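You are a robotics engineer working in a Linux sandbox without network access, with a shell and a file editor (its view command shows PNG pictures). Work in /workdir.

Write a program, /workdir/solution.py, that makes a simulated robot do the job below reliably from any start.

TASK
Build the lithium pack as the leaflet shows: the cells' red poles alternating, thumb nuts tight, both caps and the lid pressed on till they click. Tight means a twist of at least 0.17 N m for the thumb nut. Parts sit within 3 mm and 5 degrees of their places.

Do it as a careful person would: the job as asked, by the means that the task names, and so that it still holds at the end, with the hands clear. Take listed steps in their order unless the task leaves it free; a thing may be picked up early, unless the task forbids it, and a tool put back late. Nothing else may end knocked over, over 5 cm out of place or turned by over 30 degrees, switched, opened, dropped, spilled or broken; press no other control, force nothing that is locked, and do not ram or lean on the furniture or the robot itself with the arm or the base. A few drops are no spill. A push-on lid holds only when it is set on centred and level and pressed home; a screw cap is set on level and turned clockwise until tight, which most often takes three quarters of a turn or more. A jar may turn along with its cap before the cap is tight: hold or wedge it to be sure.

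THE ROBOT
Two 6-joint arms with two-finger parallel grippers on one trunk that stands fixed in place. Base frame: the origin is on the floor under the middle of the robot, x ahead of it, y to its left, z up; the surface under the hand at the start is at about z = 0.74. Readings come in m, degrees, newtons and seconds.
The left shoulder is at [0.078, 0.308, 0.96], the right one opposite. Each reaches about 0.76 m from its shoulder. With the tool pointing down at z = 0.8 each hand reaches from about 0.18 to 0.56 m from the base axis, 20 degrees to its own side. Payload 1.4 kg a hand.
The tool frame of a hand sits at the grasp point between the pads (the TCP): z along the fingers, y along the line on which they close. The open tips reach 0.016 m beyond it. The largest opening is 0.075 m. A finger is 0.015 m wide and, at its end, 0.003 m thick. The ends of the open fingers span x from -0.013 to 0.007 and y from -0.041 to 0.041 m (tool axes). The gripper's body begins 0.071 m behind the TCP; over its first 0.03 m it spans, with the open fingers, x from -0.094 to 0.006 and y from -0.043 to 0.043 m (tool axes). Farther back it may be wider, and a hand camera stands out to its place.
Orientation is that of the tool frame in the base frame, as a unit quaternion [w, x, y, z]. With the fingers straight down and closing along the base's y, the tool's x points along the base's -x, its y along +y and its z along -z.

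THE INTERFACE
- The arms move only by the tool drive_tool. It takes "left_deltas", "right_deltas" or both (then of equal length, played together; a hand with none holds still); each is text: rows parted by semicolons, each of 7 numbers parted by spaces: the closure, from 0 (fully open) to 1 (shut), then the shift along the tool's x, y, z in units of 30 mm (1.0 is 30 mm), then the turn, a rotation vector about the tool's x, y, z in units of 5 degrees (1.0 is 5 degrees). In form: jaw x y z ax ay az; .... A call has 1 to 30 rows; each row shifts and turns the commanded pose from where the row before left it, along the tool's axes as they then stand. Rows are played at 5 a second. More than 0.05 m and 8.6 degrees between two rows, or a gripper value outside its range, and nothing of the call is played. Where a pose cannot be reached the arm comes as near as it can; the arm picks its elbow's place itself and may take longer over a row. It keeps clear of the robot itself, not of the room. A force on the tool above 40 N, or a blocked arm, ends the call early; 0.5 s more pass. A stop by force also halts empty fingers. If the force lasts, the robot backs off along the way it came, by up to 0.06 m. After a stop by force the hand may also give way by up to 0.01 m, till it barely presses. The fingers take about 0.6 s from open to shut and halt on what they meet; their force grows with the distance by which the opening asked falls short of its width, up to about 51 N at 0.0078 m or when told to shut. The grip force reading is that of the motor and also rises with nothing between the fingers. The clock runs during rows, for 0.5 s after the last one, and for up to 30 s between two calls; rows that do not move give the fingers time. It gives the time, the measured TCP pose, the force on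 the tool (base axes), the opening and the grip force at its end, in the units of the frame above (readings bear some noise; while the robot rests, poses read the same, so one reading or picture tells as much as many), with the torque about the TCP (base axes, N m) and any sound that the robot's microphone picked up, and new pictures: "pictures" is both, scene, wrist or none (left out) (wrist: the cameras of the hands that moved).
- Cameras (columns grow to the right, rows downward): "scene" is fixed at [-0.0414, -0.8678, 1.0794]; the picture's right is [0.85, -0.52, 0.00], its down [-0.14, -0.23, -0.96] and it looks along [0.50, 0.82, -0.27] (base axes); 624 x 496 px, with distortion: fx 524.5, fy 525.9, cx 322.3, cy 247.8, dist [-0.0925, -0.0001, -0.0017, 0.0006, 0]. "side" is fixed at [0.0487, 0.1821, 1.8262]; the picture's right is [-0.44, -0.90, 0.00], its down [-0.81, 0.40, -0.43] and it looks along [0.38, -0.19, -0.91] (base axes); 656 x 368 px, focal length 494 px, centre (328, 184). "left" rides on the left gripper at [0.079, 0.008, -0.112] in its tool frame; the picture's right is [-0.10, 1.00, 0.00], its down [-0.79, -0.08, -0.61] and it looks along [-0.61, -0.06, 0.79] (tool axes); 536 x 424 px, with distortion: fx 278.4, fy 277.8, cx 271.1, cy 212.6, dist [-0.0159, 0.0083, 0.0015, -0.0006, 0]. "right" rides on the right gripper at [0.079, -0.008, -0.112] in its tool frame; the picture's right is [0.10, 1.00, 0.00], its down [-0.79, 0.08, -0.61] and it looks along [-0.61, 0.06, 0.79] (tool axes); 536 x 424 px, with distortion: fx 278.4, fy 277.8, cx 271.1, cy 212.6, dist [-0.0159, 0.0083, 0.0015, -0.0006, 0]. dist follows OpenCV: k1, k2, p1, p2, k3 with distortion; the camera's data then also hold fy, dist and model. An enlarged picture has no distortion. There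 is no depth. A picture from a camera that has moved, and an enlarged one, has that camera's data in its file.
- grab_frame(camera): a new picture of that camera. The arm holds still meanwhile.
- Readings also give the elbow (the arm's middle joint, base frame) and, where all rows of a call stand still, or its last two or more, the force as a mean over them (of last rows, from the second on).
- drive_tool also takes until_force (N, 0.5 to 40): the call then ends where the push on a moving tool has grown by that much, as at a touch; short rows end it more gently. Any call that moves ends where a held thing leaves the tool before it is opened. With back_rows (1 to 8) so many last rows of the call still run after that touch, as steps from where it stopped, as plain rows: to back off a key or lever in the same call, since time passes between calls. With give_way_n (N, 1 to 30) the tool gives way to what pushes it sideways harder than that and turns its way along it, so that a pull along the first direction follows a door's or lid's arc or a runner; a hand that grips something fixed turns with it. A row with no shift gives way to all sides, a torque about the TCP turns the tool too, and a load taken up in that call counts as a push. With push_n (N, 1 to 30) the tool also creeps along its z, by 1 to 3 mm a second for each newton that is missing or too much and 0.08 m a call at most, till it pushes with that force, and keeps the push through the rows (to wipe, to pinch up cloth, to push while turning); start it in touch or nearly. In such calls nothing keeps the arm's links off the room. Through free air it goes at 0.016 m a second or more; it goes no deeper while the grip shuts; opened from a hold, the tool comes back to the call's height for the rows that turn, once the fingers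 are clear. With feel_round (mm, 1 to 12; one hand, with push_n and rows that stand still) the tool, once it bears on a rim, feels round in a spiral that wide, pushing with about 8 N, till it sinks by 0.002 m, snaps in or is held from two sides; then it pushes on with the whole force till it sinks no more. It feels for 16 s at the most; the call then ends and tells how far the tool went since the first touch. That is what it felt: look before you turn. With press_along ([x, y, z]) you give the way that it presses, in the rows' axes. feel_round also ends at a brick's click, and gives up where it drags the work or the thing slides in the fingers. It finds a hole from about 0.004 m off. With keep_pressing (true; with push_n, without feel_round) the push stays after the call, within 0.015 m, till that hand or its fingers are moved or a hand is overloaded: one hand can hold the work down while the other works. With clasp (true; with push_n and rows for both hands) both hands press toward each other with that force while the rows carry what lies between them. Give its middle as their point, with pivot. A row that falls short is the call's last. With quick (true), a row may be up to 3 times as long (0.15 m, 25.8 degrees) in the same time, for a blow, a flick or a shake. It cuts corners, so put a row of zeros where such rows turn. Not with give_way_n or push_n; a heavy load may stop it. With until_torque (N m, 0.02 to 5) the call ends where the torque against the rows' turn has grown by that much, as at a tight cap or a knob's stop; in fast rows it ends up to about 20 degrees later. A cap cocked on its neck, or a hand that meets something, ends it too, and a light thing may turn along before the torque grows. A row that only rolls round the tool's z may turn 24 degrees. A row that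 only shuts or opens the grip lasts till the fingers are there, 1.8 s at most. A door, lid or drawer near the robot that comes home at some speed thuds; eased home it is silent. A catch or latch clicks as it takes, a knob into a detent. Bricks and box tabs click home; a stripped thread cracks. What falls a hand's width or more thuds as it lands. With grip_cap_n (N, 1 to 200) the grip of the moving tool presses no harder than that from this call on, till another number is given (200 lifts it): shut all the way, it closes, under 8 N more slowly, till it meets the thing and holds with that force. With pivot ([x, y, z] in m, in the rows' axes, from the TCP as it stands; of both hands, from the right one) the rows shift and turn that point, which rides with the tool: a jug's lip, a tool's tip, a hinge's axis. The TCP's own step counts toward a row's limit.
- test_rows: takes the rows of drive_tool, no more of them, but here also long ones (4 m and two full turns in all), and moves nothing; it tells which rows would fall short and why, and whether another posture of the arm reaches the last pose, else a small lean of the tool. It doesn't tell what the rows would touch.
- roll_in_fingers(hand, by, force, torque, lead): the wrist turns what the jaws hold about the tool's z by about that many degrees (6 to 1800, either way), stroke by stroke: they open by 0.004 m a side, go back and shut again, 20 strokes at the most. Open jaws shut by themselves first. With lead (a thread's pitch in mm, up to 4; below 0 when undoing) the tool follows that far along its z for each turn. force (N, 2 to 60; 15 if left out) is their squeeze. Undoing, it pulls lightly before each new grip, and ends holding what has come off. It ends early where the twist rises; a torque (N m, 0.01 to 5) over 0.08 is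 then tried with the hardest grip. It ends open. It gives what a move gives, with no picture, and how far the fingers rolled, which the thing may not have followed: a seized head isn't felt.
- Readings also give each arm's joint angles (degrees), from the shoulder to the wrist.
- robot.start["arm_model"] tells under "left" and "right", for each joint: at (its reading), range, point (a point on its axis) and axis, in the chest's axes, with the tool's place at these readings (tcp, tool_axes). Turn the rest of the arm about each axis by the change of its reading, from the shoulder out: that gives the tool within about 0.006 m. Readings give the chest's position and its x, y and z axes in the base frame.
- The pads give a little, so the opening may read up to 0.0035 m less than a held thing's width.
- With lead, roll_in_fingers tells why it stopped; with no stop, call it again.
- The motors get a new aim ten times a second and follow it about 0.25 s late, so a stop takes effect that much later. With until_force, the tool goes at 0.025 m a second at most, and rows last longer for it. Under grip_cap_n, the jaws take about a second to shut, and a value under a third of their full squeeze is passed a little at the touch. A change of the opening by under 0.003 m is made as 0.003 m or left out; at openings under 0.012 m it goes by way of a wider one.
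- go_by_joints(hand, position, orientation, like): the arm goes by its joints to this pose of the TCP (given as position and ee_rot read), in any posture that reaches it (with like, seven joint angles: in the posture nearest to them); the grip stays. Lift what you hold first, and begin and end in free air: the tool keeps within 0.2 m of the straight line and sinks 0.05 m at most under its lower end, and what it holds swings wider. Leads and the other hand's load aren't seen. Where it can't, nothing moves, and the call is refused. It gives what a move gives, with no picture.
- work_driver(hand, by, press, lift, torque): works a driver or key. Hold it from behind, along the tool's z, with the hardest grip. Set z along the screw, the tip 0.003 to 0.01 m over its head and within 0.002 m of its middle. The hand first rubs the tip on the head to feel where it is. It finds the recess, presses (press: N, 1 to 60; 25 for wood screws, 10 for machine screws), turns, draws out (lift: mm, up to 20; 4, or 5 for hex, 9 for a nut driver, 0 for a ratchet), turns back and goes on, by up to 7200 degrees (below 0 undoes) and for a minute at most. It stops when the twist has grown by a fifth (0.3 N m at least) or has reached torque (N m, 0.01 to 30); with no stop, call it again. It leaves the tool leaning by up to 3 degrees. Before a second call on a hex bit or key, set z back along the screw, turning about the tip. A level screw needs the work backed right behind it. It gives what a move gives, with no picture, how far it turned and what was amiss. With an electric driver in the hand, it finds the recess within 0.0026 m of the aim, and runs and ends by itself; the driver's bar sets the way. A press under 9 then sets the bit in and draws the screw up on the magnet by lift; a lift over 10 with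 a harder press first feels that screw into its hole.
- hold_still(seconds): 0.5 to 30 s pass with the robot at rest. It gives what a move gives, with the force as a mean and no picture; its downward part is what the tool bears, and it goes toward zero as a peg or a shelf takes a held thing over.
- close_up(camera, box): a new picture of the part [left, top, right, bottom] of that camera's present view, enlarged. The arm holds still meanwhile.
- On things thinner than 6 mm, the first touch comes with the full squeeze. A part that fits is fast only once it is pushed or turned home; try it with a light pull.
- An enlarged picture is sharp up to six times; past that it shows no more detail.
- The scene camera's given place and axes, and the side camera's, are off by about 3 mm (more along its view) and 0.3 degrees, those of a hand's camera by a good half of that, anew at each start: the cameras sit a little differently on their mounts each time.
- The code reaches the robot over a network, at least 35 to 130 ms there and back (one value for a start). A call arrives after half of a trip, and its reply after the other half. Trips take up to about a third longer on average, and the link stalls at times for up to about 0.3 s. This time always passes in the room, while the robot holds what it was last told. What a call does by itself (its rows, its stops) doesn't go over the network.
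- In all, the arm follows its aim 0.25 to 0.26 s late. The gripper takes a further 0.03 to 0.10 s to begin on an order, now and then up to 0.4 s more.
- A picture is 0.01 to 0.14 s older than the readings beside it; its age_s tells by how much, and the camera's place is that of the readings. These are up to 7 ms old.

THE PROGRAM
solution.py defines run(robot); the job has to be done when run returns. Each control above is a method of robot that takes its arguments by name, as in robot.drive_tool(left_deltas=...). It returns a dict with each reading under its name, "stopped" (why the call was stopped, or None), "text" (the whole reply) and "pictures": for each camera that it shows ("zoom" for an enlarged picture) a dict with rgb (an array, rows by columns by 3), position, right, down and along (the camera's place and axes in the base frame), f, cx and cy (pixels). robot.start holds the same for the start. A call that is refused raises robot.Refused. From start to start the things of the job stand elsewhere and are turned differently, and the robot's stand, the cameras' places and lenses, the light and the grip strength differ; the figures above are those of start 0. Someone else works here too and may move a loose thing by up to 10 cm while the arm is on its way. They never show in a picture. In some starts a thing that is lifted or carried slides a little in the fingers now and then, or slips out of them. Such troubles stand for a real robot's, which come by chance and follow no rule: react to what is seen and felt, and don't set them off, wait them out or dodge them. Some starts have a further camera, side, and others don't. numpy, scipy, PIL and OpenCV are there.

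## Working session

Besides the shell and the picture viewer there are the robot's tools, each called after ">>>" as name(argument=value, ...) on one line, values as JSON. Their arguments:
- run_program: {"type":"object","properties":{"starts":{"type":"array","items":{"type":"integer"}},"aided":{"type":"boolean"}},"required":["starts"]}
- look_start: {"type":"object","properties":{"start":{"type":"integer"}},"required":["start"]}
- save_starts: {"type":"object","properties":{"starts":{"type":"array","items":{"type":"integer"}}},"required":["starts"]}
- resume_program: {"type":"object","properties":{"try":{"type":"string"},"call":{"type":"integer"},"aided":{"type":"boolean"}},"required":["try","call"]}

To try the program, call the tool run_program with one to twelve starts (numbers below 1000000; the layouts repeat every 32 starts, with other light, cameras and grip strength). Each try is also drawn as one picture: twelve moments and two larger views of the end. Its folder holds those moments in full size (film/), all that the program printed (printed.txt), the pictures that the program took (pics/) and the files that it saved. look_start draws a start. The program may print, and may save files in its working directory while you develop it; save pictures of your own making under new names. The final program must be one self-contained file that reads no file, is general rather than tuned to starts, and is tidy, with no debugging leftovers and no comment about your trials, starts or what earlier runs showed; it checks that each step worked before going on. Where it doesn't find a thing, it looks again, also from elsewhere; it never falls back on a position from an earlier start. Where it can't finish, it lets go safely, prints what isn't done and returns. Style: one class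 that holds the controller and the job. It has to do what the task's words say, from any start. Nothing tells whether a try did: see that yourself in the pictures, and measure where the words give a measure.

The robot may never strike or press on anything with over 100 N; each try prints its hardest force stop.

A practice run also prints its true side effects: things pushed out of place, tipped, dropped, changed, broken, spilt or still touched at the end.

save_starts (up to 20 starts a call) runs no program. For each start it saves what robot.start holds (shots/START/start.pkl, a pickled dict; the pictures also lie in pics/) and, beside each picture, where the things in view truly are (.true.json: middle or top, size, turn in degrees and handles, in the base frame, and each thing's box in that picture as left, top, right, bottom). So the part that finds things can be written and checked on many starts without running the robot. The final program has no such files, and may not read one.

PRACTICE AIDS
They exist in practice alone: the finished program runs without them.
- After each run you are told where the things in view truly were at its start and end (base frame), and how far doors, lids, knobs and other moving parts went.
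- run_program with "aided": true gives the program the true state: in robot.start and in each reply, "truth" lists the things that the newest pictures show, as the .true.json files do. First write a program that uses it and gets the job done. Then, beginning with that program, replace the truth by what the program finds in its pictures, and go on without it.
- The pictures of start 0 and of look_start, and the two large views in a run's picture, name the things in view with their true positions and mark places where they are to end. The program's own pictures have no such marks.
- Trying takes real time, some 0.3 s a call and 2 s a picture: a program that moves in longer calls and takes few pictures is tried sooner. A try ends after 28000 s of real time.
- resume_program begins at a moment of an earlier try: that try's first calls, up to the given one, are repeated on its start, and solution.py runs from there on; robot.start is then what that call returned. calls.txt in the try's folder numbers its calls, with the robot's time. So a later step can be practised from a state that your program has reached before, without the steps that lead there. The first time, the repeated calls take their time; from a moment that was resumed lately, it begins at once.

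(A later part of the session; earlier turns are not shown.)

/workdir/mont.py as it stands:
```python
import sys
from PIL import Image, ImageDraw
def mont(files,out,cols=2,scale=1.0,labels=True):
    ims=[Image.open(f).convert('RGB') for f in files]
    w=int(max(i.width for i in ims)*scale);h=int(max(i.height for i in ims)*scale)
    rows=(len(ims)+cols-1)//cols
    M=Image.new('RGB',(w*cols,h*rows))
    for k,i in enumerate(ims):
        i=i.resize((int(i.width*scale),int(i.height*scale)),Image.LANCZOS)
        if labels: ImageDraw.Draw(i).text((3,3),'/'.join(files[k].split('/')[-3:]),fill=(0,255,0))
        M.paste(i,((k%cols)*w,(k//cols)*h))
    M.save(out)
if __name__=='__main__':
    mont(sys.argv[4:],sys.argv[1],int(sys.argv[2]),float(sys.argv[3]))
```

```bash
cd /workdir && cat src/70_motion.py src/75_plan.py
```

```text
    # ------------------------------------------------------------ moving

    @staticmethod
    def viewpoint(hand, x, y, z, yaw, tilt):
        return planar(x, y * hand.side, z, yaw * DEG * hand.side) @ rigid(turn=-tilt * DEG * Y) @ DOWN

    def reach(self, hand, poses):
        """The joint readings at which the tool truly has these poses."""
        joints = joints_for(hand.base, inv(self.stand(hand)) @ poses)
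        return joints - self.bend(hand, joints - hand.errors[OFFSETS])

    def tool_at(self, hand, joints):
        return self.stand(hand) @ chain(hand.base, joints + self.bend(hand, joints))[..., 6, :, :]

    def note(self, hand, reply):
        hand.opening = reply[hand.name + "_opening"]
        self.clicked |= any(sound in str(reply.get("heard")) for sound in ("snap", "click"))
        self.joints_now(hand, joints_for(hand.base, self.reading(reply, hand.name)))
        return reply

    def drive(self, hand, steps, **options):
        """Plays small motions of the commanded pose as rows.  A stop, or a row that falls short, sets the command adrift."""
        units = np.repeat([30 * MM, 5 * DEG], 3)
        for first in range(0, len(steps), 30):
            rows = ";".join(" ".join(f"{v:.5f}" for v in [hand.jaw, *(step / units)]) for step in steps[first:first + 30])
            reply = self.note(hand, self.robot.drive_tool(**{hand.name + "_deltas": rows}, **options))
            hand.adrift |= bool(reply["stopped"]) or "out of reach" in reply["text"]
            if reply["stopped"]:
                hand.wanted = hand.joints
                if options:
                    break
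                raise RuntimeError(reply["stopped"])
            for step in steps[first:first + 30]:
                hand.aim = hand.aim @ motion(step)
        return reply

    def aims(self, hand, joints):
        """What to command for these joint angles, given what load and friction hold the soft joints back."""
        return np.clip(joints + hand.trim - self.loads(hand, joints)[1] / STIFFNESS, *FARTHEST_AIMS)

    def anchor(self, hand):
        """Commands the wanted pose outright, so that the rows go on from a known one."""
        hand.trim, hand.adrift = np.zeros(6), False
        hand.aim = chain(hand.base, self.aims(hand, hand.wanted))[6]
        turn = Rotation.from_matrix(hand.aim[:3, :3]).as_quat()
        try:
            self.note(hand, self.robot.go_by_joints(hand=hand.name, position=hand.aim[:3, 3].tolist(),
                                                    orientation=np.roll(turn, 1).tolist(), like=list(hand.posture)))
        except self.robot.Refused:
            hand.aim = chain(hand.base, hand.joints)[6]

    def follow(self, hand, path, pace=0.04, **options):
        """Moves through joint angles at so many metres a row."""
        if hand.adrift:
            self.anchor(hand)
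        path = np.atleast_2d(path)
        pace = np.broadcast_to(pace, len(path))
        fine = self.between(np.c_[np.vstack([joints_for(hand.base, hand.aim), self.aims(hand, path)]), np.r_[pace[0], pace]], 2 * DEG)
        poses = chain(hand.base, fine)[:, 6]
        turns = Rotation.from_matrix((inv(poses[:-1]) @ poses[1:])[:, :3, :3]).magnitude()
        rows = np.r_[0, np.cumsum(np.maximum(norm(np.diff(poses[:, :3, 3], axis=0), axis=1) / fine[1:, 6], turns / (8.2 * DEG)) + 1e-9)]
        share = np.linspace(0, 1, int(1.25 * rows[-1]) + 2)[1:]
        share -= 0.24 * np.sin(2 * np.pi * share) / (2 * np.pi)
        poses = chain(hand.base, np.stack([np.interp(share * rows[-1], rows, column) for column in fine.T], 1))[:, 6]
        hand.wanted = path[-1]
        return self.drive(hand, [twist(step) for step in inv(np.r_[[hand.aim], poses[:-1]]) @ poses], **options)

    @staticmethod
    def between(corners, gap):
        """A line through joint angles, filled in."""
        return np.vstack([corners[:1]] + [np.linspace(a, b, int(abs(b - a).max() / gap) + 2)[1:] for a, b in zip(corners, corners[1:])])

    def clearance(self, tools, balls, skip=(), extra=()):
        """The least gap round balls that ride on the tool, at each of its poses."""
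        points = apply(tools, balls[:, :3])
        gaps = points[..., 2] - TABLE + 3 * MM
        low, high = points.min((0, 1)) - 0.06, points.max((0, 1)) + 0.06
        for thing in self.others() + [self.body, *extra]:
            for dx, dy, z0, z1, x, y in BOXES[thing.kind] * (thing not in skip and thing.parent not in self.hands):
                pose, half = self.world(thing) @ rigid(np.array([x, y, (z0 + z1) / 2]) * MM), np.array([dx, dy, z1 - z0]) * MM / 2
                extent = abs(pose[:3, :3]) @ half
                if (pose[:3, 3] + extent > low).all() and (pose[:3, 3] - extent < high).all():
                    out = abs((points - pose[:3, 3]) @ pose[:3, :3]) - half
                    gaps = np.minimum(gaps, norm(np.maximum(out, 0), axis=-1) + np.minimum(out.max(-1), 0))
        return (gaps - balls[:, 3]).min(-1)

    def room(self, hand, tools, balls, skip=(), extra=()):
        """Like clearance, with the wrist's motors as well."""
        wrists = chain(hand.base, joints_for(hand.base, tools))[:, 3]
        return np.minimum(self.clearance(tools, balls, skip, extra), self.clearance(wrists, WRIST, (self.body, *skip), extra))

    def route(self, hand, goal):
        """A clear way to the goal's joint angles, straight or over or round things, with the room along it."""
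        ends, dice = np.array([hand.wanted, goal]), np.random.default_rng(0)
        balls, tools = hand_balls(hand.opening), self.tool_at(hand, ends)
        if hand.held:
            balls = np.vstack([balls, np.pad(apply(hand.held.pose, box_points(BOXES[hand.held.kind])), ((0, 0), (0, 1)))])
        room = self.room(hand, tools, balls)
        inward = (hand.base - tools[:, :3, 3]) * [1, 1, 0]
        inward /= norm(inward, axis=1)[:, None]
        detours = [up * Z + back * inward for up, back in sorted(product((0, 0.02, 0.04, 0.07, 0.1, 0.14, 0.19), (0, 0.05, 0.1)), key=sum)]
        detours += [dice.normal(0.06 * Z, 0.05, (2, 3)) for _ in range(40)]
        ways = []
        for detour in detours:
            vias = np.clip(self.reach(hand, rigid(detour) @ tools), *(LIMITS + [[3 * DEG], [-3 * DEG]]))
            path = self.between([ends[0], *vias, ends[1]], 1.5 * DEG)
            poses = self.tool_at(hand, path)
            away, gaps = norm(poses[:, None, :3, 3] - tools[:, :3, 3], axis=2), self.room(hand, poses, balls)
            aside = norm(poses[:, None, :2, 3] - tools[:, :2, 3], axis=2)
            if (gaps > min(0.008, room.min() - 0.006)).all():
                ways.append(Record(path=path, gaps=gaps, cost=(np.minimum(0.028, (room - 0.003 + 0.1 * away + 0.3 * aside).min(1)) - gaps).max()))
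                if ways[-1].cost < 0:
                    break
        if not ways:
            raise RuntimeError(f"no clear way for the {hand.name} hand")
        return min(ways, key=by_cost)

    def travel(self, hand, pose):
        """Goes through free air, slowly where things are near, and checks that the arm got there."""
        way = self.route(hand, np.clip(self.reach(hand, pose), *(LIMITS + [[DEG], [-DEG]])))
        hand.trim = np.zeros(6)
        self.follow(hand, way.path, np.clip(0.6 * way.gaps, 0.014, 0.03 if hand.held else 0.045))
        drift = twist(inv(chain(hand.base, hand.wanted)[6]) @ chain(hand.base, hand.joints)[6])
        hand.adrift |= norm(drift[:3]) > 0.008 or norm(drift[3:]) > 3 * DEG
        if norm(drift[:3]) > 0.03:
            hand.wanted = hand.joints
            raise RuntimeError(f"the {hand.name} arm fell short")

    def above(self, hand, pose, height):
        """A pose raised by a height, or as far as the arm reaches."""
        poses = rigid(np.linspace(0, height, 12)[:, None] * Z) @ pose
        return poses[np.r_[leeway(self.reach(hand, poses[1:])) > 2 * DEG, False].argmin()]

    def glide(self, hand, pose, pace=0.012):
        """Goes straight to a pose."""
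        start = self.tool_at(hand, hand.wanted)
        shares = np.linspace(0, 1, int(norm((pose - start)[:3, 3]) / 0.008) + 2)[1:]
        path = self.reach(hand, blend(start, pose, shares))
        if leeway(path[-1]) < -7 * DEG:
            raise RuntimeError(f"the {hand.name} arm does not reach")
        return self.follow(hand, path, pace)

    @staticmethod
    def near(hand, pose, slack, point):
        """Whether a frame on the tool lies within slack of where it would with the tool at a pose."""
        shift, turn = (hand.pose @ point - pose @ point)[:3, 3], twist(inv(pose) @ hand.pose)[3:]
        return norm(shift[:2]) < slack and abs(shift[2]) < slack + 1.5 * MM and norm(turn) < 0.6 * DEG + slack / 0.15

    def settle(self, hand, pose, slack, point=np.eye(4), strain=2.5 * DEG):
        """Nudges the tool towards a pose until it is near."""
        for _ in range(5):
            if self.near(hand, pose, slack, point):
                return
            hand.trim = np.clip(hand.trim + 0.7 * (hand.wanted - hand.joints), -strain, strain)
            self.glide(hand, pose)

    def bear(self, hand, weight):
        """Stays in place while the hand takes up a weight, or presses down with a negative one."""
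        hand.weight = weight
        return self.follow(hand, hand.wanted, 0.01)

    def relax(self, hand):
        """Takes the strain out of the arm where it is."""
        hand.wanted, hand.trim = hand.joints, np.zeros(6)
        self.bear(hand, 0.0)

    def set_jaws(self, hand, opening):
        hand.jaw = float(np.clip(1 - opening / WIDEST, 0, 1))
        return self.drive(hand, np.zeros((1, 6)))

    def park(self, hand):
        pose = self.viewpoint(hand, *PARKED)
        if norm(hand.pose[:3, 3] - pose[:3, 3]) > 0.03:
            self.travel(hand, pose)

    def employ(self, hand):
        """Gets the other hand out of this one's way."""
        self.park(self.hands[hand is self.hands[0]])

    # ------------------------------------------------------------ planning

    def ease(self, hand, kind, poses, seated=False):
        """The cost of each turn and grasp on a kind at each pose; infinite where the arm cannot lift it there."""
        grip, screwing = GRIPS[kind], kind == "nut" and seated
        tools, balls = poses[..., None, None, :, :] @ grip.turns[:, None] @ grip.poses, hand_balls(opening_for(kind, grip.widths.max()))
        tilts, costs = np.arccos(np.clip(-tools[..., 2, 2], -1, 1)) / DEG, np.full(tools.shape[:-2], np.inf)
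        fair = (tilts < (5 if screwing else 62)) & (~grip.hinged | lies_flat(poses)[..., None, None])
        fair[fair] = (tools[fair][:, 2] @ np.c_[balls[:, :3], np.ones(len(balls))].T - balls[:, 3]).min(1) > TABLE
        if fair.any():
            tools = tools[fair]
            outward = (tools[:, :3, 3] - hand.base) * [1, 1, 0]
            tools = rigid(outward * (4 + grip.weight / 2) * MM / norm(outward, axis=1)[:, None]) @ tools
            poses = [tools, raised(tools, grip.rise if seated else grip.bite + LIFT)]
            joints = self.reach(hand, np.array(poses + [tools @ planar(0, 0, 0, turn * DEG) for turn in (-45, 45) * screwing]))
            spare, stretch = leeway(joints).min(0), np.maximum(0, -joints[..., 2].min(0) / (15 * DEG) - 2.4)
            effort = (tilts[fair] / 20)**4 + 3 * stretch**2 if seated else (tilts[fair] / 30)**2 + stretch**2
            costs[fair] = np.where(spare > 2 * DEG, effort + 2 * np.maximum(0, 1 - spare / (12 * DEG)), np.inf)
        return costs + grip.costs

    def options(self, hand, thing, pose, seated=False, skew=np.eye(4), skip=(), extra=()):
        """Like ease, for one pose, and with what stands round it.  A grasp that was tried there before costs more."""
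        grip, costs = GRIPS[thing.kind], self.ease(hand, thing.kind, pose @ skew, seated)
        for width in set(grip.widths):
            turn, grasp = np.nonzero(np.isfinite(costs) & (grip.widths == width))
            if len(turn):
                tools = pose @ skew @ grip.turns[turn] @ grip.poses[grasp]
                gaps = self.room(hand, tools, hand_balls(opening_for(thing.kind, width, skew)), (thing, *skip), extra)
                sight = self.clearance(tools, SIGHT, (thing, *skip), extra)
                tries = sum(abs((tools - tool) * [1, 1, 1, 25]).max((1, 2)) < 0.3 for tool in self.tried)
                costs[turn, grasp] += np.where(gaps > (0 if seated else 2 * MM),
                                               3 * np.maximum(0, 1 - gaps / 0.008) + 8 * (sight < 0) + 2 * tries, np.inf)
        return costs

    def takes(self, thing, skip=(), extra=()):
        """Each hand's costs of taking a thing, with the least skew that brings it into reach."""
        grip = GRIPS[thing.kind]
        if thing.parent in self.hands:
            return [np.where((hand is thing.parent) & (np.arange(len(grip.poses)) == thing.grasp), 0, np.inf)[None] for hand in self.hands], np.eye(4)
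        found = []
        for skew in grip.skews if thing.parent is None and thing.pose[2, 2] > 0.9 else grip.skews[:1]:
            costs = [self.options(hand, thing, self.world(thing), thing.parent is self.case, skew, skip, extra) for hand in self.hands]
            found.append((np.min(costs) + 20 * norm(twist(skew)[3:] * [2, 2, 1]), costs, skew))
            if np.isfinite(found[0][0]):
                break
        return min(found, key=lambda option: option[0])[1:]

    def goal(self, seat):
        """A seat's pose in the case; small parts go where the cells' studs really are."""
        if seat.kind not in SMALL:
            return seat.pose
        studs = np.vstack([apply(other.part.pose, STUDS) for other in self.seats if other.kind == "cell"])
        holes = apply(seat.pose, np.outer((-0.025, 0.025) if seat.kind == "bar" else (0,), X))
        studs = studs[norm(holes[:, None] - studs, axis=2).argmin(1)]
        x, y, _ = studs[-1] - studs[0]
        return planar(*studs.mean(0)[:2], seat.pose[2, 3], np.arctan2(y, x))

    @staticmethod
    def transfer(hand, thing, takes, puts, spot=None, skew=np.eye(4)):
        """The cheapest way of carrying a thing in one grasp, from the costs of taking and of putting it."""
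        grip, costs = GRIPS[thing.kind], takes.min(0) + puts.min(0)
        grasp = costs.argmin()
        take, put = (grip.turns[end[:, grasp].argmin()] @ grip.poses[grasp] for end in (takes, puts))
        return Record(cost=costs[grasp], hand=hand, thing=thing, spot=spot, skew=skew, grasp=grasp, take=take, put=put)

    def on_table(self, kind, poses):
        middle, edges = footprint(kind, poses)
        return ((middle - abs(edges).sum(-1) > self.table[0]) & (middle + abs(edges).sum(-1) < self.table[1])).all(-1)

    def free_spots(self, thing, keep_off):
        """Poses for a thing on the bare table; for one that is not upright, in all its rests."""
        grip, dice = GRIPS[thing.kind], self.dice
        rests = grip.rests[:1 if self.world(thing)[2, 2] > 0.9 else None]
        spots = planar(*dice.uniform(*self.table, (20000, 2)).T, TABLE, dice.uniform(-np.pi, np.pi, 20000)) @ dice.choice(rests, 20000)
        spots = spots[self.on_table(thing.kind, spots)]
        for kind, pose, margin in [*keep_off, *((t.kind, self.world(t), 0.065 if t is self.case else 0.022) for t in self.others(thing))]:
            spots = spots[apart(thing.kind, spots, kind, pose) > margin]
        return spots[:30000 * len(rests) // len(grip.turns) // len(grip.poses)]

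    def uprising(self, cell):
        """A move that hinges a flat cell up on its bottom edge, which may slide along.  The tool turns with it as far as it can."""
        grip, start, angles = GRIPS["cell"], cell.pose, np.linspace(0, 86, 12) * DEG
        along, moves = start[:3, 2] * [1, 1, 0], []
        edge, turns = rigid(start[:3, 3] - 0.018 * Z), np.outer(angles, np.cross(along, Z))
        for hand, slide in product(self.hands, (0, 0.02, 0.04, 0.06, 0.09, 0.13)):
            poses = rigid(np.outer(np.minimum(angles / 0.8, 1), slide * along)) @ edge @ rigid(turn=turns) @ inv(edge) @ start
            crowding = sum(apart("cell", poses[-1], other.kind, self.world(other)) < 0.003 for other in self.others(cell))
            studs, costs = apply(poses, 0.11 * Z[None])[:, 0], self.options(hand, cell, start)[0]
            for grasp, share in product(np.flatnonzero(np.isfinite(costs)), (1, 0.85, 0.7, 0.55)):
                tools = rigid(studs, share * turns) @ rigid(-studs[0]) @ start @ grip.poses[grasp]
                if leeway(self.reach(hand, tools)).min() > 0 and self.room(hand, tools, hand_balls(WIDEST), [cell]).min() > 0:
                    moves.append(Record(cost=costs[grasp] + RELAY + 20 * (crowding + 1 - share + abs(slide - 0.02)), hand=hand, thing=cell,
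                                        spot=poses[-1], skew=np.eye(4), grasp=grasp, take=grip.poses[grasp], tools=tools))
        return min(moves, key=by_cost, default=Record(cost=np.inf))

    def relay(self, thing, onward=None, keep_off=()):
        """A transfer to a free spot from which the thing can be taken on, at the onward costs by hand and grasp.

        A toppled thing may need further relays until it is upright."""
        if thing.kind == "cell" and lies_flat(self.world(thing)):
            return self.uprising(thing)
        grip, start, spots = GRIPS[thing.kind], self.world(thing), self.free_spots(thing, keep_off)
        onward = [costs.min(0) for costs in onward] if onward else [np.where(grip.poses[:, 2, 2] < -0.8, 0, np.inf)] * 2
        takes, skew = self.takes(thing)
        if np.isinf(takes).all() or not len(spots):
            return Record(cost=np.inf)

        def cheapest(theres, ends):
            return np.min([(there + end).min(-1) for there, end in zip(theres, ends)], 0)

        easy = [self.ease(hand, thing.kind, spots).min(1) for hand in self.hands]
        for _ in range(2 * (start[2, 2] < 0.9)):
            further = RELAY + cheapest(easy, onward)[:, None]
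            onward = [np.minimum(end, (there + further).min(0)) for there, end in zip(easy, onward)]
        detour, moves = RELAY + 8 * norm(spots[:, :3, 3] - start[:3, 3], axis=1), []
        costs = cheapest(easy, [take.min(0) for take in takes]) + cheapest(easy, onward) + detour
        for k in costs.argsort()[:min(12, np.isfinite(costs).sum())]:
            there = [self.options(hand, thing, spots[k]) for hand in self.hands]
            moves.append(min((self.transfer(hand, thing, *ends, spots[k], skew) for hand, *ends in zip(self.hands, takes, there)), key=by_cost))
            moves[-1].cost += cheapest([costs.min(0) for costs in there], onward) + detour[k]
        return min(moves, key=by_cost, default=Record(cost=np.inf))

    def plan_shove(self, thing):
        """A push with the shut fingertips that brings a thing out into the open.  It swings away from the line of the push."""
        start, dice, balls = self.world(thing), self.dice, hand_balls(0)
        middle, edges = footprint(thing.kind, start)
        sides = edges.T[np.argsort(-norm(edges, axis=0))[:2]]
        out, along = np.moveaxis(dice.choice([sides, -sides, sides[::-1], -sides[::-1]], 4000), 1, 0)
        aside, slant, length, yaw, tilt = dice.uniform((-0.8, -0.5, 0.03, -np.pi, -0.3), (0.8, 0.5, 0.13, np.pi, 0.7), (4000, 5)).T[..., None]
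        lines = planar(*(middle + out + aside * along).T[..., None], TABLE + 0.006, np.arctan2(-out[:, 1:], -out[:, :1]) + slant)
        ahead, abeam = (inv(lines) @ np.r_[middle, 0, 1]).T[:2, 0, :, None]
        ways, lever, bearing = length * np.linspace(0, 1, 7), np.hypot(ahead, abeam), np.arctan2(abeam, ahead)
        swings = 2 * np.arctan(np.tan(bearing / 2) * np.exp(ways * lever / (lever**2 + 0.3 * np.square(edges).sum()))) - bearing
        poses = lines @ planar(ways, 0, 0, swings) @ inv(lines) @ start
        tools = lines @ planar(ways * (1 + 0.02 / length) - 0.014, 0, 0, yaw + 0 * ways) @ rigid(turn=-tilt[..., None] * Y) @ DOWN @ rigid(-0.016 * Z)
        gaps = np.array([apart(thing.kind, poses, other.kind, self.world(other)) for other in self.others(thing)])
        fair = (gaps >= np.minimum(0.01, gaps[..., :1] - MM)).all((0, 2)) & self.on_table(thing.kind, poses[:, -1]) & (abs(swings[:, -1]) < 1)
        tops = apply(poses[:, -1], BOUNDS[thing.kind][1:] * Z)[:, 0]
        costs = 40 * abs(tops[:, 0] - 0.42) - 30 * np.minimum(gaps[..., -1], 0.09).min(0) + dice.uniform(0, 2, 4000)
        moves = []
        for k, hand in product(np.flatnonzero(fair)[costs[fair].argsort()], self.hands):
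            way = np.r_[raised(tools[k, :1], 0.04), tools[k]]
            if (len(moves) < 40 and leeway(self.reach(hand, way)).min() > 3 * DEG and self.room(hand, way[:2], balls).min() > 2 * MM
                    and self.room(hand, way, balls, [thing]).min() > 2 * MM):
                ends = [min(12, *(self.options(either, thing, pose).min() for either in self.hands)) for pose in poses[k, [4, 6]]]
                moves.append(Record(cost=costs[k] + np.mean(ends), hand=hand, thing=thing, spot=poses[k, -1], tools=inv(start) @ tools[k]))
        return min(moves, key=by_cost, default=Record(cost=np.inf))

    def loose(self, kind=None):
        return [t for t in self.others() if t.kind in GRIPS and t is not self.case and kind in (None, t.kind)
                and not any(seat.part is t and seat.done for seat in self.seats)]

    def hinders(self, other, part):
        """Whether there would be more grasps on a part without another thing."""
        return np.isfinite(self.takes(part, [other])[0]).any(1).sum() > np.isfinite(self.takes(part)[0]).any(1).sum()

    def make_way(self, other, part):
        """A transfer that takes another thing well away from a part and from the arm's way to it."""
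        start = self.world(part)
        inward = min(((hand.base - start[:3, 3]) * [1, 1, 0] for hand in self.hands), key=norm)
        for margin in np.multiply((1, 0.7, 0.45), 0.055 + BOUNDS[other.kind][1, 2]):
            move = self.relay(other, keep_off=[(part.kind, rigid(share * inward) @ start, margin) for share in (0, 0.15, 0.3)])
            if np.isfinite(move.cost):
                break
        return move

    def plan(self, seat):
        """The next transfer towards filling a seat: straight to it, by way of the table, or of a thing that is in the way."""
        parts = [seat.part] if seat.part else self.loose(seat.kind)
        if not parts:
            return None
        puts = [self.options(hand, parts[0], self.case.pose @ self.goal(seat), True) for hand in self.hands]
        moves = [self.transfer(hand, part, self.options(hand, part, self.world(part), part.parent is self.case), put)
                 for part in parts for hand, put in zip(self.hands, puts)]
        if seat.part:
            return min((move for move in moves if np.isfinite(move.cost)), key=by_cost, default=None)
        if min(map(by_cost, moves)) > RELAY + 5:
            moves += [self.relay(part, puts) for part in parts]
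        for part, other in product(parts, self.loose()):
            if np.isinf(min(map(by_cost, moves))) and other.parent is None and other is not part and self.hinders(other, part):
                moves.append(self.make_way(other, part))
        best = min(moves, key=by_cost)
        return best if np.isfinite(best.cost) else None

    def convenience(self, poses, margin):
        """What it costs to build the pack with the case at each of these poses, or by a margin farther off."""
        total, radii, left = 0, np.arange(0.15, 0.72, 0.0075), self.hands[0]
        for kind in dict.fromkeys(seat.kind for seat in self.seats if not seat.done):
            seats, yaws = [seat for seat in self.seats if seat.kind == kind], np.arange(0, 360 / len(GRIPS[kind].turns), 7.5) * DEG
            grid = planar(left.base[0] + radii[:, None], left.base[1], TABLE + seats[0].pose[2, 3], yaws + 0 * radii[:, None])
            table = np.minimum(self.ease(left, kind, grid, True).min((2, 3)), 100)
            far = [np.mean([np.isinf(self.ease(hand, kind, self.world(part))).all() for part in self.loose(kind)] or [0]) for hand in self.hands]
            for seat in seats:
                goals, costs = poses @ seat.pose, []
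                for hand, share in zip(self.hands, far):
                    x, y = (goals[:, :2, 3] - hand.base[:2]).T
                    rows = np.minimum(np.searchsorted(radii, np.hypot(x, y) + margin), len(radii) - 1)
                    columns = (heading(goals) - np.arctan2(y, x)) // (7.5 * DEG) + [[0], [1]]
                    costs.append(table[rows, columns.astype(int) % len(yaws)].max(0) + RELAY * share)
                total += np.min(costs, 0) * (not seat.done)
        return total

    def plan_case(self):
        """A slide of the case to where the hands reach all its seats, with what stands in its way; None if it may stay."""
        start, shares = self.case.pose, np.linspace(0, 1, 9)
        steps = np.array(list(product(np.arange(-14, 5) * 0.015, np.arange(-20, 21) * 0.015, np.arange(-12, 13) * 7.5 * DEG)))
        poses = planar(*(start[:2, 3] + steps[:, :2]).T, start[2, 3], heading(start) + steps[:, 2])
        fitting = self.on_table("case", poses) & steps.any(1)
        steps, poses = steps[fitting], poses[fitting]
        stay, *costs = self.convenience(np.r_[[start], poses], np.r_[0.002, np.full(len(poses), 0.010)])
        costs = np.array(costs) + 2 * RELAY + 60 * norm(steps[:, :2], axis=1) + 6 * abs(steps[:, 2])
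        ways = np.array([start[0, 3], start[1, 3], heading(start)]) + steps[:, None] * shares[:, None]
        ways = planar(ways[..., 0], ways[..., 1], start[2, 3], ways[..., 2])
        standing = [thing for thing in self.others(self.case) if thing.parent is None]
        gaps = np.array([apart("case", ways, thing.kind, thing.pose) for thing in standing])
        blocking = (gaps[..., 1:] < np.minimum(0.015, gaps[..., :1] - MM)).any(2) | (gaps[..., -1] < np.minimum(0.025, gaps[..., 0] - MM))
        costs += np.array([{"rack": 1000, "lid": 2 * RELAY}.get(thing.kind, RELAY) for thing in standing]) @ blocking
        takes = [self.options(hand, self.case, start) for hand in self.hands]
        for k in costs.argsort()[:min(200, (costs < stay).sum())]:
            along = [take + self.ease(hand, "case", ways[k]).max(0) for hand, take in zip(self.hands, takes)]
            move = min((self.transfer(hand, self.case, both, both, ways[k]) for hand, both in zip(self.hands, along)), key=by_cost)
            if np.isfinite(move.cost):
                move.blockers = [thing for thing, blocks in zip(standing, blocking[:, k]) if blocks]
                return move
        return None
```

```bash
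cd /workdir && cat devrun.py dev_solution.py ev.py lg.sh; cat t42.py top.py
```

```text
"""development wrapper: logs, overlays, snapshots"""
import os; os.environ['OPENBLAS_NUM_THREADS']='1'
import sys, pickle, json, time, traceback, functools
import numpy as np, cv2
cv2.setNumThreads(1)
import pack
from pack import *
np.set_printoptions(precision=1,suppress=True,linewidth=200)
U=np.repeat([MM,DEG],3)
class Proxy:
    def __init__(s,robot,n=0):
        s.r=robot; s.n=n; s.start=robot.start; s.Refused=robot.Refused; s.t=robot.start.get('time',0); s.f=open('log.txt','a'); s.depth=0; s.last=None
    def log(s,*a):
        print(f'{s.n:4d} {s.t:6.1f}','  '*s.depth,*a,file=s.f,flush=True)
    def __getattr__(s,name):
        fn=getattr(s.r,name)
        def call(**k):
            s.n+=1
            r=fn(**k); s.t=r.get('time',s.t); s.last=r
            txt=[l for l in r.get('text','').split('\n') if l and not l.startswith(('time','left_','right_','chest','left joints allow','right joints allow','stop'))]
            if name not in('grab_frame','close_up') and (txt or r.get('stopped')): s.log('!',name,{a:b for a,b in k.items() if 'deltas' not in a},str(r.get('stopped')).split(';')[0],txt)
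            return r
        return call
def brief(a):
    if isinstance(a,Record):
        if hasattr(a,'name'): return a.name
        if hasattr(a,'tools') and not hasattr(a,'take'): return f'[{a.hand.name} {a.thing.name} cost {a.cost:.1f}]'
        if hasattr(a,'take'): return f'[{a.hand.name} {a.thing.name} tilt {np.degrees(np.arcsin(-a.take[2,0])):.0f} g{a.grasp} cost {a.cost:.1f} skew {twist(a.skew)[3:]/DEG} spot {None if a.spot is None else np.round(a.spot.reshape(-1,4,4)[-1,:2,3],3).tolist()}]'
    if isinstance(a,(int,float,str)): return f'{a:.4g}' if isinstance(a,float) else str(a)
    return ''
def traced(name):
    def f(s,*a,**k):
        if not s.robot: return getattr(PackBuilder,name)(s,*a,**k)
        s.robot.log(name,*[brief(x) for x in a]); s.robot.depth+=1
        try: return getattr(PackBuilder,name)(s,*a,**k)
        except RuntimeError as e:
            if not getattr(e,'told',0): s.robot.log('TROUBLE',e); e.told=1
            raise
        finally: s.robot.depth-=1
    return f
def overlay(b,view,scale=1.5):
    img=cv2.resize(view.raw,None,fx=scale,fy=scale,interpolation=cv2.INTER_CUBIC).copy()
    for t in b.others():
        pose=inv(view.hand.camera)@b.world(t)
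        if pose[2,3]<0.02 or pose[2,3]>0.45: continue
        m=b.marks(view,t,pose,1)
        if m is None: continue
        px=(project(view.lens,apply(pose,m.points))+0.5)*scale-0.5
        col=(0,255,0) if t in view.seen else (255,0,255)
        for (x,y),s in zip(px,m.sharp):
            cv2.circle(img,(int(round(x*16)),int(round(y*16))),10 if s else 4,col if s else (0,200,255),-1,cv2.LINE_AA,4)
    return img
SHAPES={}
class Dev(PackBuilder):
    draw=True
    keep=True
    def __getstate__(s): return {k:v for k,v in s.__dict__.items() if k not in('robot','shapes','skins')}
    def __setstate__(s,d):
        s.__dict__.update(d); s.robot=None
        if not SHAPES: SHAPES.update(shapes={kind: assemble(solids) for kind, solids in SOLIDS.items()},skins={kind: skin(solids) for kind, solids in SOLIDS.items()})
        s.__dict__.update(SHAPES)
    def develop(s,hand,p):
        if s.keep and s.robot:
            os.makedirs('looks',exist_ok=True); q=dict(p); q['rgb']=cv2.imencode('.png',p['rgb'])[1]
            pickle.dump((s,hand,q),open(f'looks/{s.robot.n:04d}.pkl','wb'))
        return super().develop(hand,p)
    def snap(s,tag):
        pickle.dump(s,open(f'state_{s.robot.n}.pkl','wb')); s.robot.log('SNAP',tag)
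    def fill(s,seat):
        s.snap(seat.name); return traced('fill')(s,seat)
    def bring_case(s):
        s.snap('case'); return traced('bring_case')(s)
    def insert(s,move,seat):
        s.pending=(move,seat); s.snap('insert'); s.pending=None; return traced('insert')(s,move,seat)
    def fasten(s,hand,seat):
        s.pending=(hand,seat); s.snap('fasten'); s.pending=None; return traced('fasten')(s,hand,seat)
    def look(s,hand,*a,**k):
        t0=time.process_time(); v=super().look(hand,*a,**k)
        held=hand.held
        s.robot.log('look',hand.name,'cpu %.1f'%(time.process_time()-t0),'seen',' '.join(t.name.replace(' ','') for t in v.seen),'| missed',[t.name for t in s.things if t.misses or not t.known],
                    ('in hand %s'%(twist(held.pose@inv(s.turn_of(held))@GRIPS[held.kind].poses[held.grasp])/U) if held else ''))
        if s.draw:
            os.makedirs('ov',exist_ok=True); cv2.imwrite(f'ov/{s.robot.n:04d}.jpg',overlay(s,v)[:int(330*1.5),:,::-1])
        return v
    def glide(s,hand,pose,*a,**k):
        r=super().glide(hand,pose,*a,**k)
        p=hand.held.pose if hand.held else np.eye(4)
        s.robot.log('glide miss',(hand.pose@p-pose@p)[:3,3]/MM,twist(inv(pose)@hand.pose)[3:]/DEG,'F',np.array(r[hand.name+'_force']),'z %.1f'%((hand.pose@p)[2,3]/MM-740))
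        return r
    def set_jaws(s,hand,o):
        r=super().set_jaws(hand,o); s.robot.log('jaws %.1f -> %.1f'%(o/MM,hand.opening/MM),r[hand.name+'_gripper_force']); return r
    def withdraw(s,hand,t):
        traced('withdraw')(s,hand,t)
    def swing(s,hand,nut,tool,sense,*a,**k):
        j=hand.joints[5]; r=super().swing(hand,nut,tool,sense,*a,**k)
        s.robot.log('swing %.0f'%((hand.joints[5]-j)/DEG),'Mz',r[hand.name+'_moment'][2],'nut',(inv(s.case.pose)@s.world(nut))[:3,3]/MM); return r
    def inspect(s,seat):
        o=s.offset(seat,seat.part); super().inspect(seat); s.robot.log('INSPECT',seat.name,np.array(o)/[MM,MM,DEG],seat.fast,seat.done)
    def offset(s,seat,part):
        o=super().offset(seat,part)
        if part.parent in s.hands: s.robot.log('LANDED',seat.kind,(inv(s.case.pose)@s.world(part)-s.goal(seat))[:3,3]/MM,'tilt %.1f'%(o[2]/DEG),'in' if o[1]<GRIPS[seat.kind].entry-0.0035 else 'RIM')
        return o
for name in 'shove dislodge stand_up anchor forget recover survey search look_at take lift set_down slide_case line_up travel bear release make_room empty'.split():
    setattr(Dev,name,traced(name))
def start(robot,resume=None):
    if resume:
        b=upgrade(pickle.load(open(resume,'rb'))); b.robot=Proxy(robot,int(resume.split('_')[-1][:-4]))
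    else: b=Dev(Proxy(robot))
    return b
def guarded(b,fn):
    try: fn()
    except Exception:
        b.robot.log(traceback.format_exc()); print(traceback.format_exc()[-300:])
    b.snap('end')
def replay(run,n):
    """builder before look n of a run, and the view"""
    b,hand,p=pickle.load(open(f'/workdir/runs/{run}/looks/{n:04d}.pkl','rb')); p['rgb']=cv2.imdecode(p['rgb'],1)
    return upgrade(b),b.develop(hand,p)
def upgrade(b):
    b.__dict__.setdefault('tried',[])
    for t in b.things: t.__dict__.setdefault('lost',False); t.__dict__.setdefault('trace',None)
    for h in b.hands: h.__dict__.setdefault('adrift',False); h.__dict__.setdefault('posture',[0,5,0,95,76,90,0])
    return b
import sys; sys.path.insert(0,'/workdir')
import devrun
def run(robot):
    b=devrun.start(robot); devrun.guarded(b,b.build)
"""events of runs: troubles, stops, rim landings, slides"""
import sys,re,numpy as np
for run in sys.argv[1:]:
    print('==',run); last=None; ctx=''; prev=None; rep=0; out=[]
    for l in open(f'/workdir/runs/{run}/log.txt'):
        w=l.split()
        if len(w)<3: continue
        t=re.sub(r'\s+',' ',l.strip())
        if w[2] in('take','insert','set_down','fasten'):
            m=re.search(r'(left|right) (.*?)( tilt (-?\d+).*)?$',t); ctx=f'{w[2]} {m[1][0]} {m[2]} t{m[4]}'
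            if w[2]=='take': last=None
        e=None
        if w[2]=='TROUBLE': e=' '.join(w[3:])
        elif w[2]=='!' and 'torque grew' not in l and 'snap' not in l: e=t.split('} ',1)[1][:110]
        elif w[2]=='LANDED' and 'RIM' in l: e=' '.join(w[3:])
        elif w[2]=='INSPECT' and w[-1]=='False': e=' '.join(w[2:])
        elif w[2]=='look' and 'in hand' in l:
            v=np.array(l.split('in hand')[1].strip(' []\n').split(),float)
            d=v-(0 if last is None else last); last=v
            if abs(d[:3]).max()>2.2 or abs(d[3:]).max()>3.5: e='slide %s'%v.tolist()
        elif 'Error' in l and w[0].endswith('Error:'): e=t
        if e:
            if (e,ctx)==prev: out[-1]+=' +'
            else: out.append(f'{w[0]} [{ctx}] {e}')
            prev=(e,ctx)
    print('\n'.join(out))
#!/bin/sh
# lg.sh run from to
grep -v "travel\|SNAP\|^ *File\|^    [a-z~]\|^ *[~^]" /workdir/runs/$1/log.txt | sed 's/  */ /g; s/| missed \[\]//; s/glide miss/g/; s/ cpu [0-9.]* seen//; s/ skew \[0. 0. 0.\]//; s/ spot None//' | awk -v a=${2:-0} -v b=${3:-99999} '($1+0>0){n=$1+0} n>=a && n<=b' | cut -c1-${4:-170}
from off import *
import devrun
from devrun import replay, overlay
run=sys.argv[1]; name=sys.argv[2]; ims=[]
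for n in map(int,sys.argv[3:]):
    b,v=replay(run,n); t=[t for t in b.things if t.name==name][0]
    b.prepare(v); 
    orig=b.align
    def al(view,thing,*a):
        f=orig(view,thing,*a); print(n,thing.name,None if f is None else (f.count,round(f.quality,2),round(f.weakest,2))); return f
    b.align=al
    print(b.track(v,t))
    ims.append(overlay(b,v))
cv2.imwrite('tmp/a.png',np.hstack(ims)[:,:,::-1])
"""top view of states: top.py RUN:n ..."""
from off import *
import devrun
COL={'case':(40,40,40),'rack':(120,70,30),'cell':(40,90,220),'lid':(30,140,80),'spacer':(200,180,30),'bar':(230,110,20),'nut':(160,140,20),'red cap':(220,20,20),'black cap':(0,0,0)}
def state(spec):
    run,n=spec.split(':'); ns=sorted(int(f[6:-4]) for f in os.listdir(f'runs/{run}') if f.startswith('state_'))
    n=min(ns,key=lambda h:abs(h-int(n))); return devrun.upgrade(pickle.load(open(f'runs/{run}/state_{n}.pkl','rb'))),n
def draw(b,title='',extra=()):
    im=np.full((480,860,3),245,np.uint8); f=lambda p:np.int32(np.c_[430-p[:,1]*650,520-p[:,0]*650]*16)
    cv2.polylines(im,[f(np.array([[b.table[i,0],b.table[j,1]] for i,j in((0,0),(0,1),(1,1),(1,0))]))],True,(200,200,200),1,16,4)
    cv2.polylines(im,[f(np.array([[.165,-.45],[.165,.45]]))],False,(0,0,0),2,16,4)
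    for h in b.hands:
        for r in(.485,.6): cv2.circle(im,tuple(f(h.base[None])[0]),int(r*650*16),(220,200,200),1,16,4)
    for kind,pose,name in [(t.kind,b.world(t),t.name.split()[-1]) for t in b.others()]+list(extra):
        for s in SOLIDS[kind]: cv2.polylines(im,[cv2.convexHull(f(apply(pose,s.corners)))],True,(220,0,0) if PAINTS[s.paint]=='red' else COL[kind],1,16,4)
        cv2.putText(im,name,tuple(f(pose[None,:3,3])[0]//16+[6,-6]),0,0.4,(200,0,200),1)
    cv2.putText(im,title,(5,15),0,0.5,(0,0,0),1); return im
if __name__=='__main__':
    ims=[]
    for spec in sys.argv[1:]:
        b,n=state(spec); ims.append(draw(b,f'{spec} ({n})'))
    sheet(ims,2,'tmp/a.png')
```

```bash
cd /workdir && grep -n "search\|missed \['black\|dislodge\|bring_case" runs/035_start16/log.txt | cut -c1-200 | head -20; echo ...; tail -40 runs/035_start16/log.txt | cut -c1-220; ls runs/035_start16 | head -30; python3 top.py 035_start16:0 035_start16:99999
```

```text
18:  28   45.5  search 
24:  31   71.0  bring_case
77:  70  131.7  bring_case
103:  90  166.6  bring_case
1162: 869 1444.1    bring_case
1163: 869 1444.1    dislodge black cap at (75, -25)
1165: 869 1444.1      search 
1174: 873 1451.7    bring_case
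1175: 873 1451.7    dislodge black cap at (75, -25)
1177: 873 1451.7      search 
1186: 877 1455.5    bring_case
1187: 877 1455.5    dislodge black cap at (75, -25)
1189: 877 1455.5      search 
1198: 881 1459.9    bring_case
1199: 881 1459.9    dislodge black cap at (75, -25)
1201: 881 1459.9      search 
1210: 885 1463.4    bring_case
1211: 885 1463.4    dislodge black cap at (75, -25)
1213: 885 1463.4      search 
1222: 889 1467.8    bring_case
...
 913 1491.5          forget black cap 20
 913 1491.5          look right cpu 0.5 seen lid6 blackcap20 | missed [] 
 913 1491.5  SNAP black cap at (75, -25)
 913 1491.5  fill black cap at (75, -25)
 913 1491.5    SNAP case
 913 1491.5    bring_case
 913 1491.5    dislodge black cap at (75, -25)
 913 1491.5      forget black cap 20
 913 1491.5      search 
 913 1491.5        look_at 
 913 1491.5          travel right 
 915 1496.9          jaws 75.0 -> 75.0 0.1
 917 1496.9          forget black cap 20
 917 1496.9          look right cpu 0.4 seen lid6 blackcap20 | missed [] 
 917 1496.9  SNAP black cap at (75, -25)
 917 1496.9  fill black cap at (75, -25)
 917 1496.9    SNAP case
 917 1496.9    bring_case
 917 1496.9    dislodge black cap at (75, -25)
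 917 1496.9      forget black cap 20
 917 1496.9      search 
 917 1496.9        look_at 
 917 1496.9          travel right 
 919 1500.3          jaws 75.0 -> 75.0 0.0
 921 1500.3          forget black cap 20
 921 1500.3          look right cpu 0.5 seen lid6 blackcap20 | missed [] 
 921 1500.3  SNAP black cap at (75, -25)
 921 1500.3  fill black cap at (75, -25)
 921 1500.3    SNAP case
 921 1500.3    bring_case
 921 1500.3    dislodge black cap at (75, -25)
 921 1500.3      forget black cap 20
 921 1500.3      search 
 921 1500.3        look_at 
 921 1500.3          travel right 
 923 1503.9          jaws 75.0 -> 75.0 0.1
 925 1503.9          forget black cap 20
 925 1503.9          look right cpu 0.5 seen lid6 blackcap20 | missed [] 
 925 1503.9  travel right 
 926 1508.5  SNAP end
calls.txt
film
film.png
log.txt
looks
ov
pics
printed.txt
solution.py
state_102.pkl
state_116.pkl
state_121.pkl
state_131.pkl
state_140.pkl
state_145.pkl
state_164.pkl
state_179.pkl
state_187.pkl
state_192.pkl
state_204.pkl
state_216.pkl
state_221.pkl
state_232.pkl
state_258.pkl
state_263.pkl
state_284.pkl
state_294.pkl
state_301.pkl
state_306.pkl
state_31.pkl
```

View /workdir/tmp/a.png

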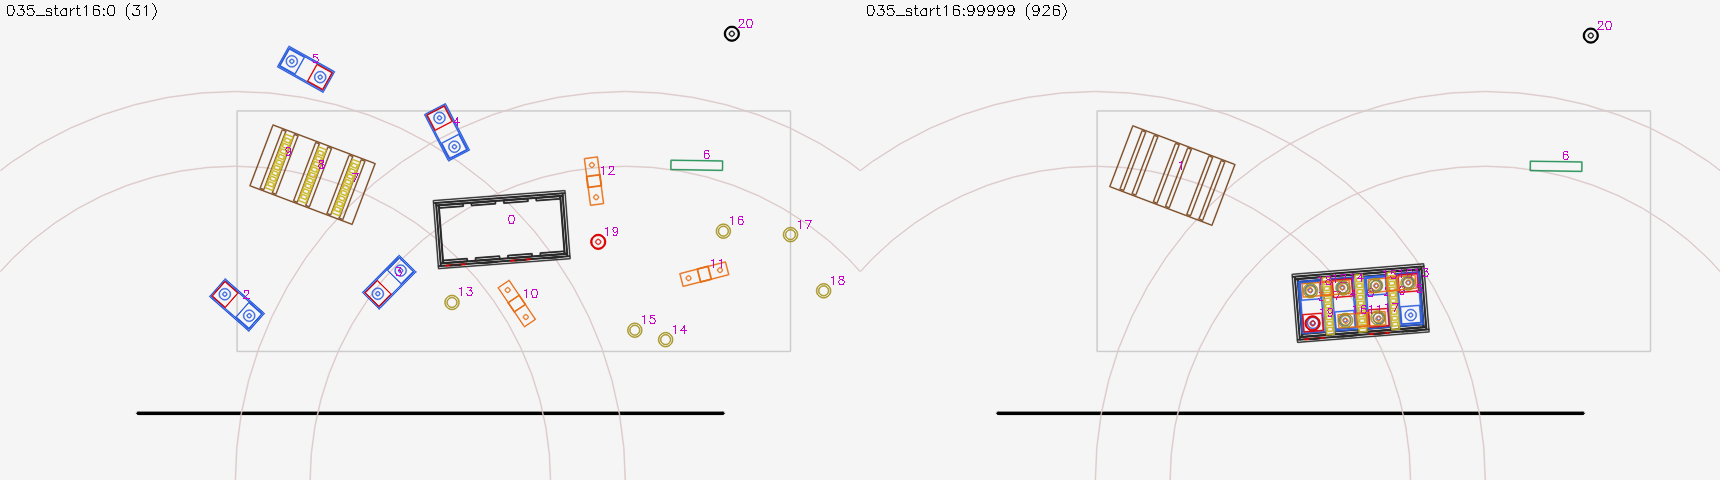

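```bash
cd /workdir && ls runs/035_start16/pics | head -8; ls runs/035_start16/film | tail -5; python3 mont.py tmp/a.png 2 1 runs/035_start16/ov/0925.jpg runs/035_start16/ov/0921.jpg $(ls runs/035_start16/pics/000_s*.png)
```

```text
000_left.json
000_left.png
000_right.json
000_right.png
000_scene.json
000_scene.png
000_side.json
000_side.png
07_739s.png
08_910s.png
09_1068s.png
10_1332s.png
11_1508s.png
```

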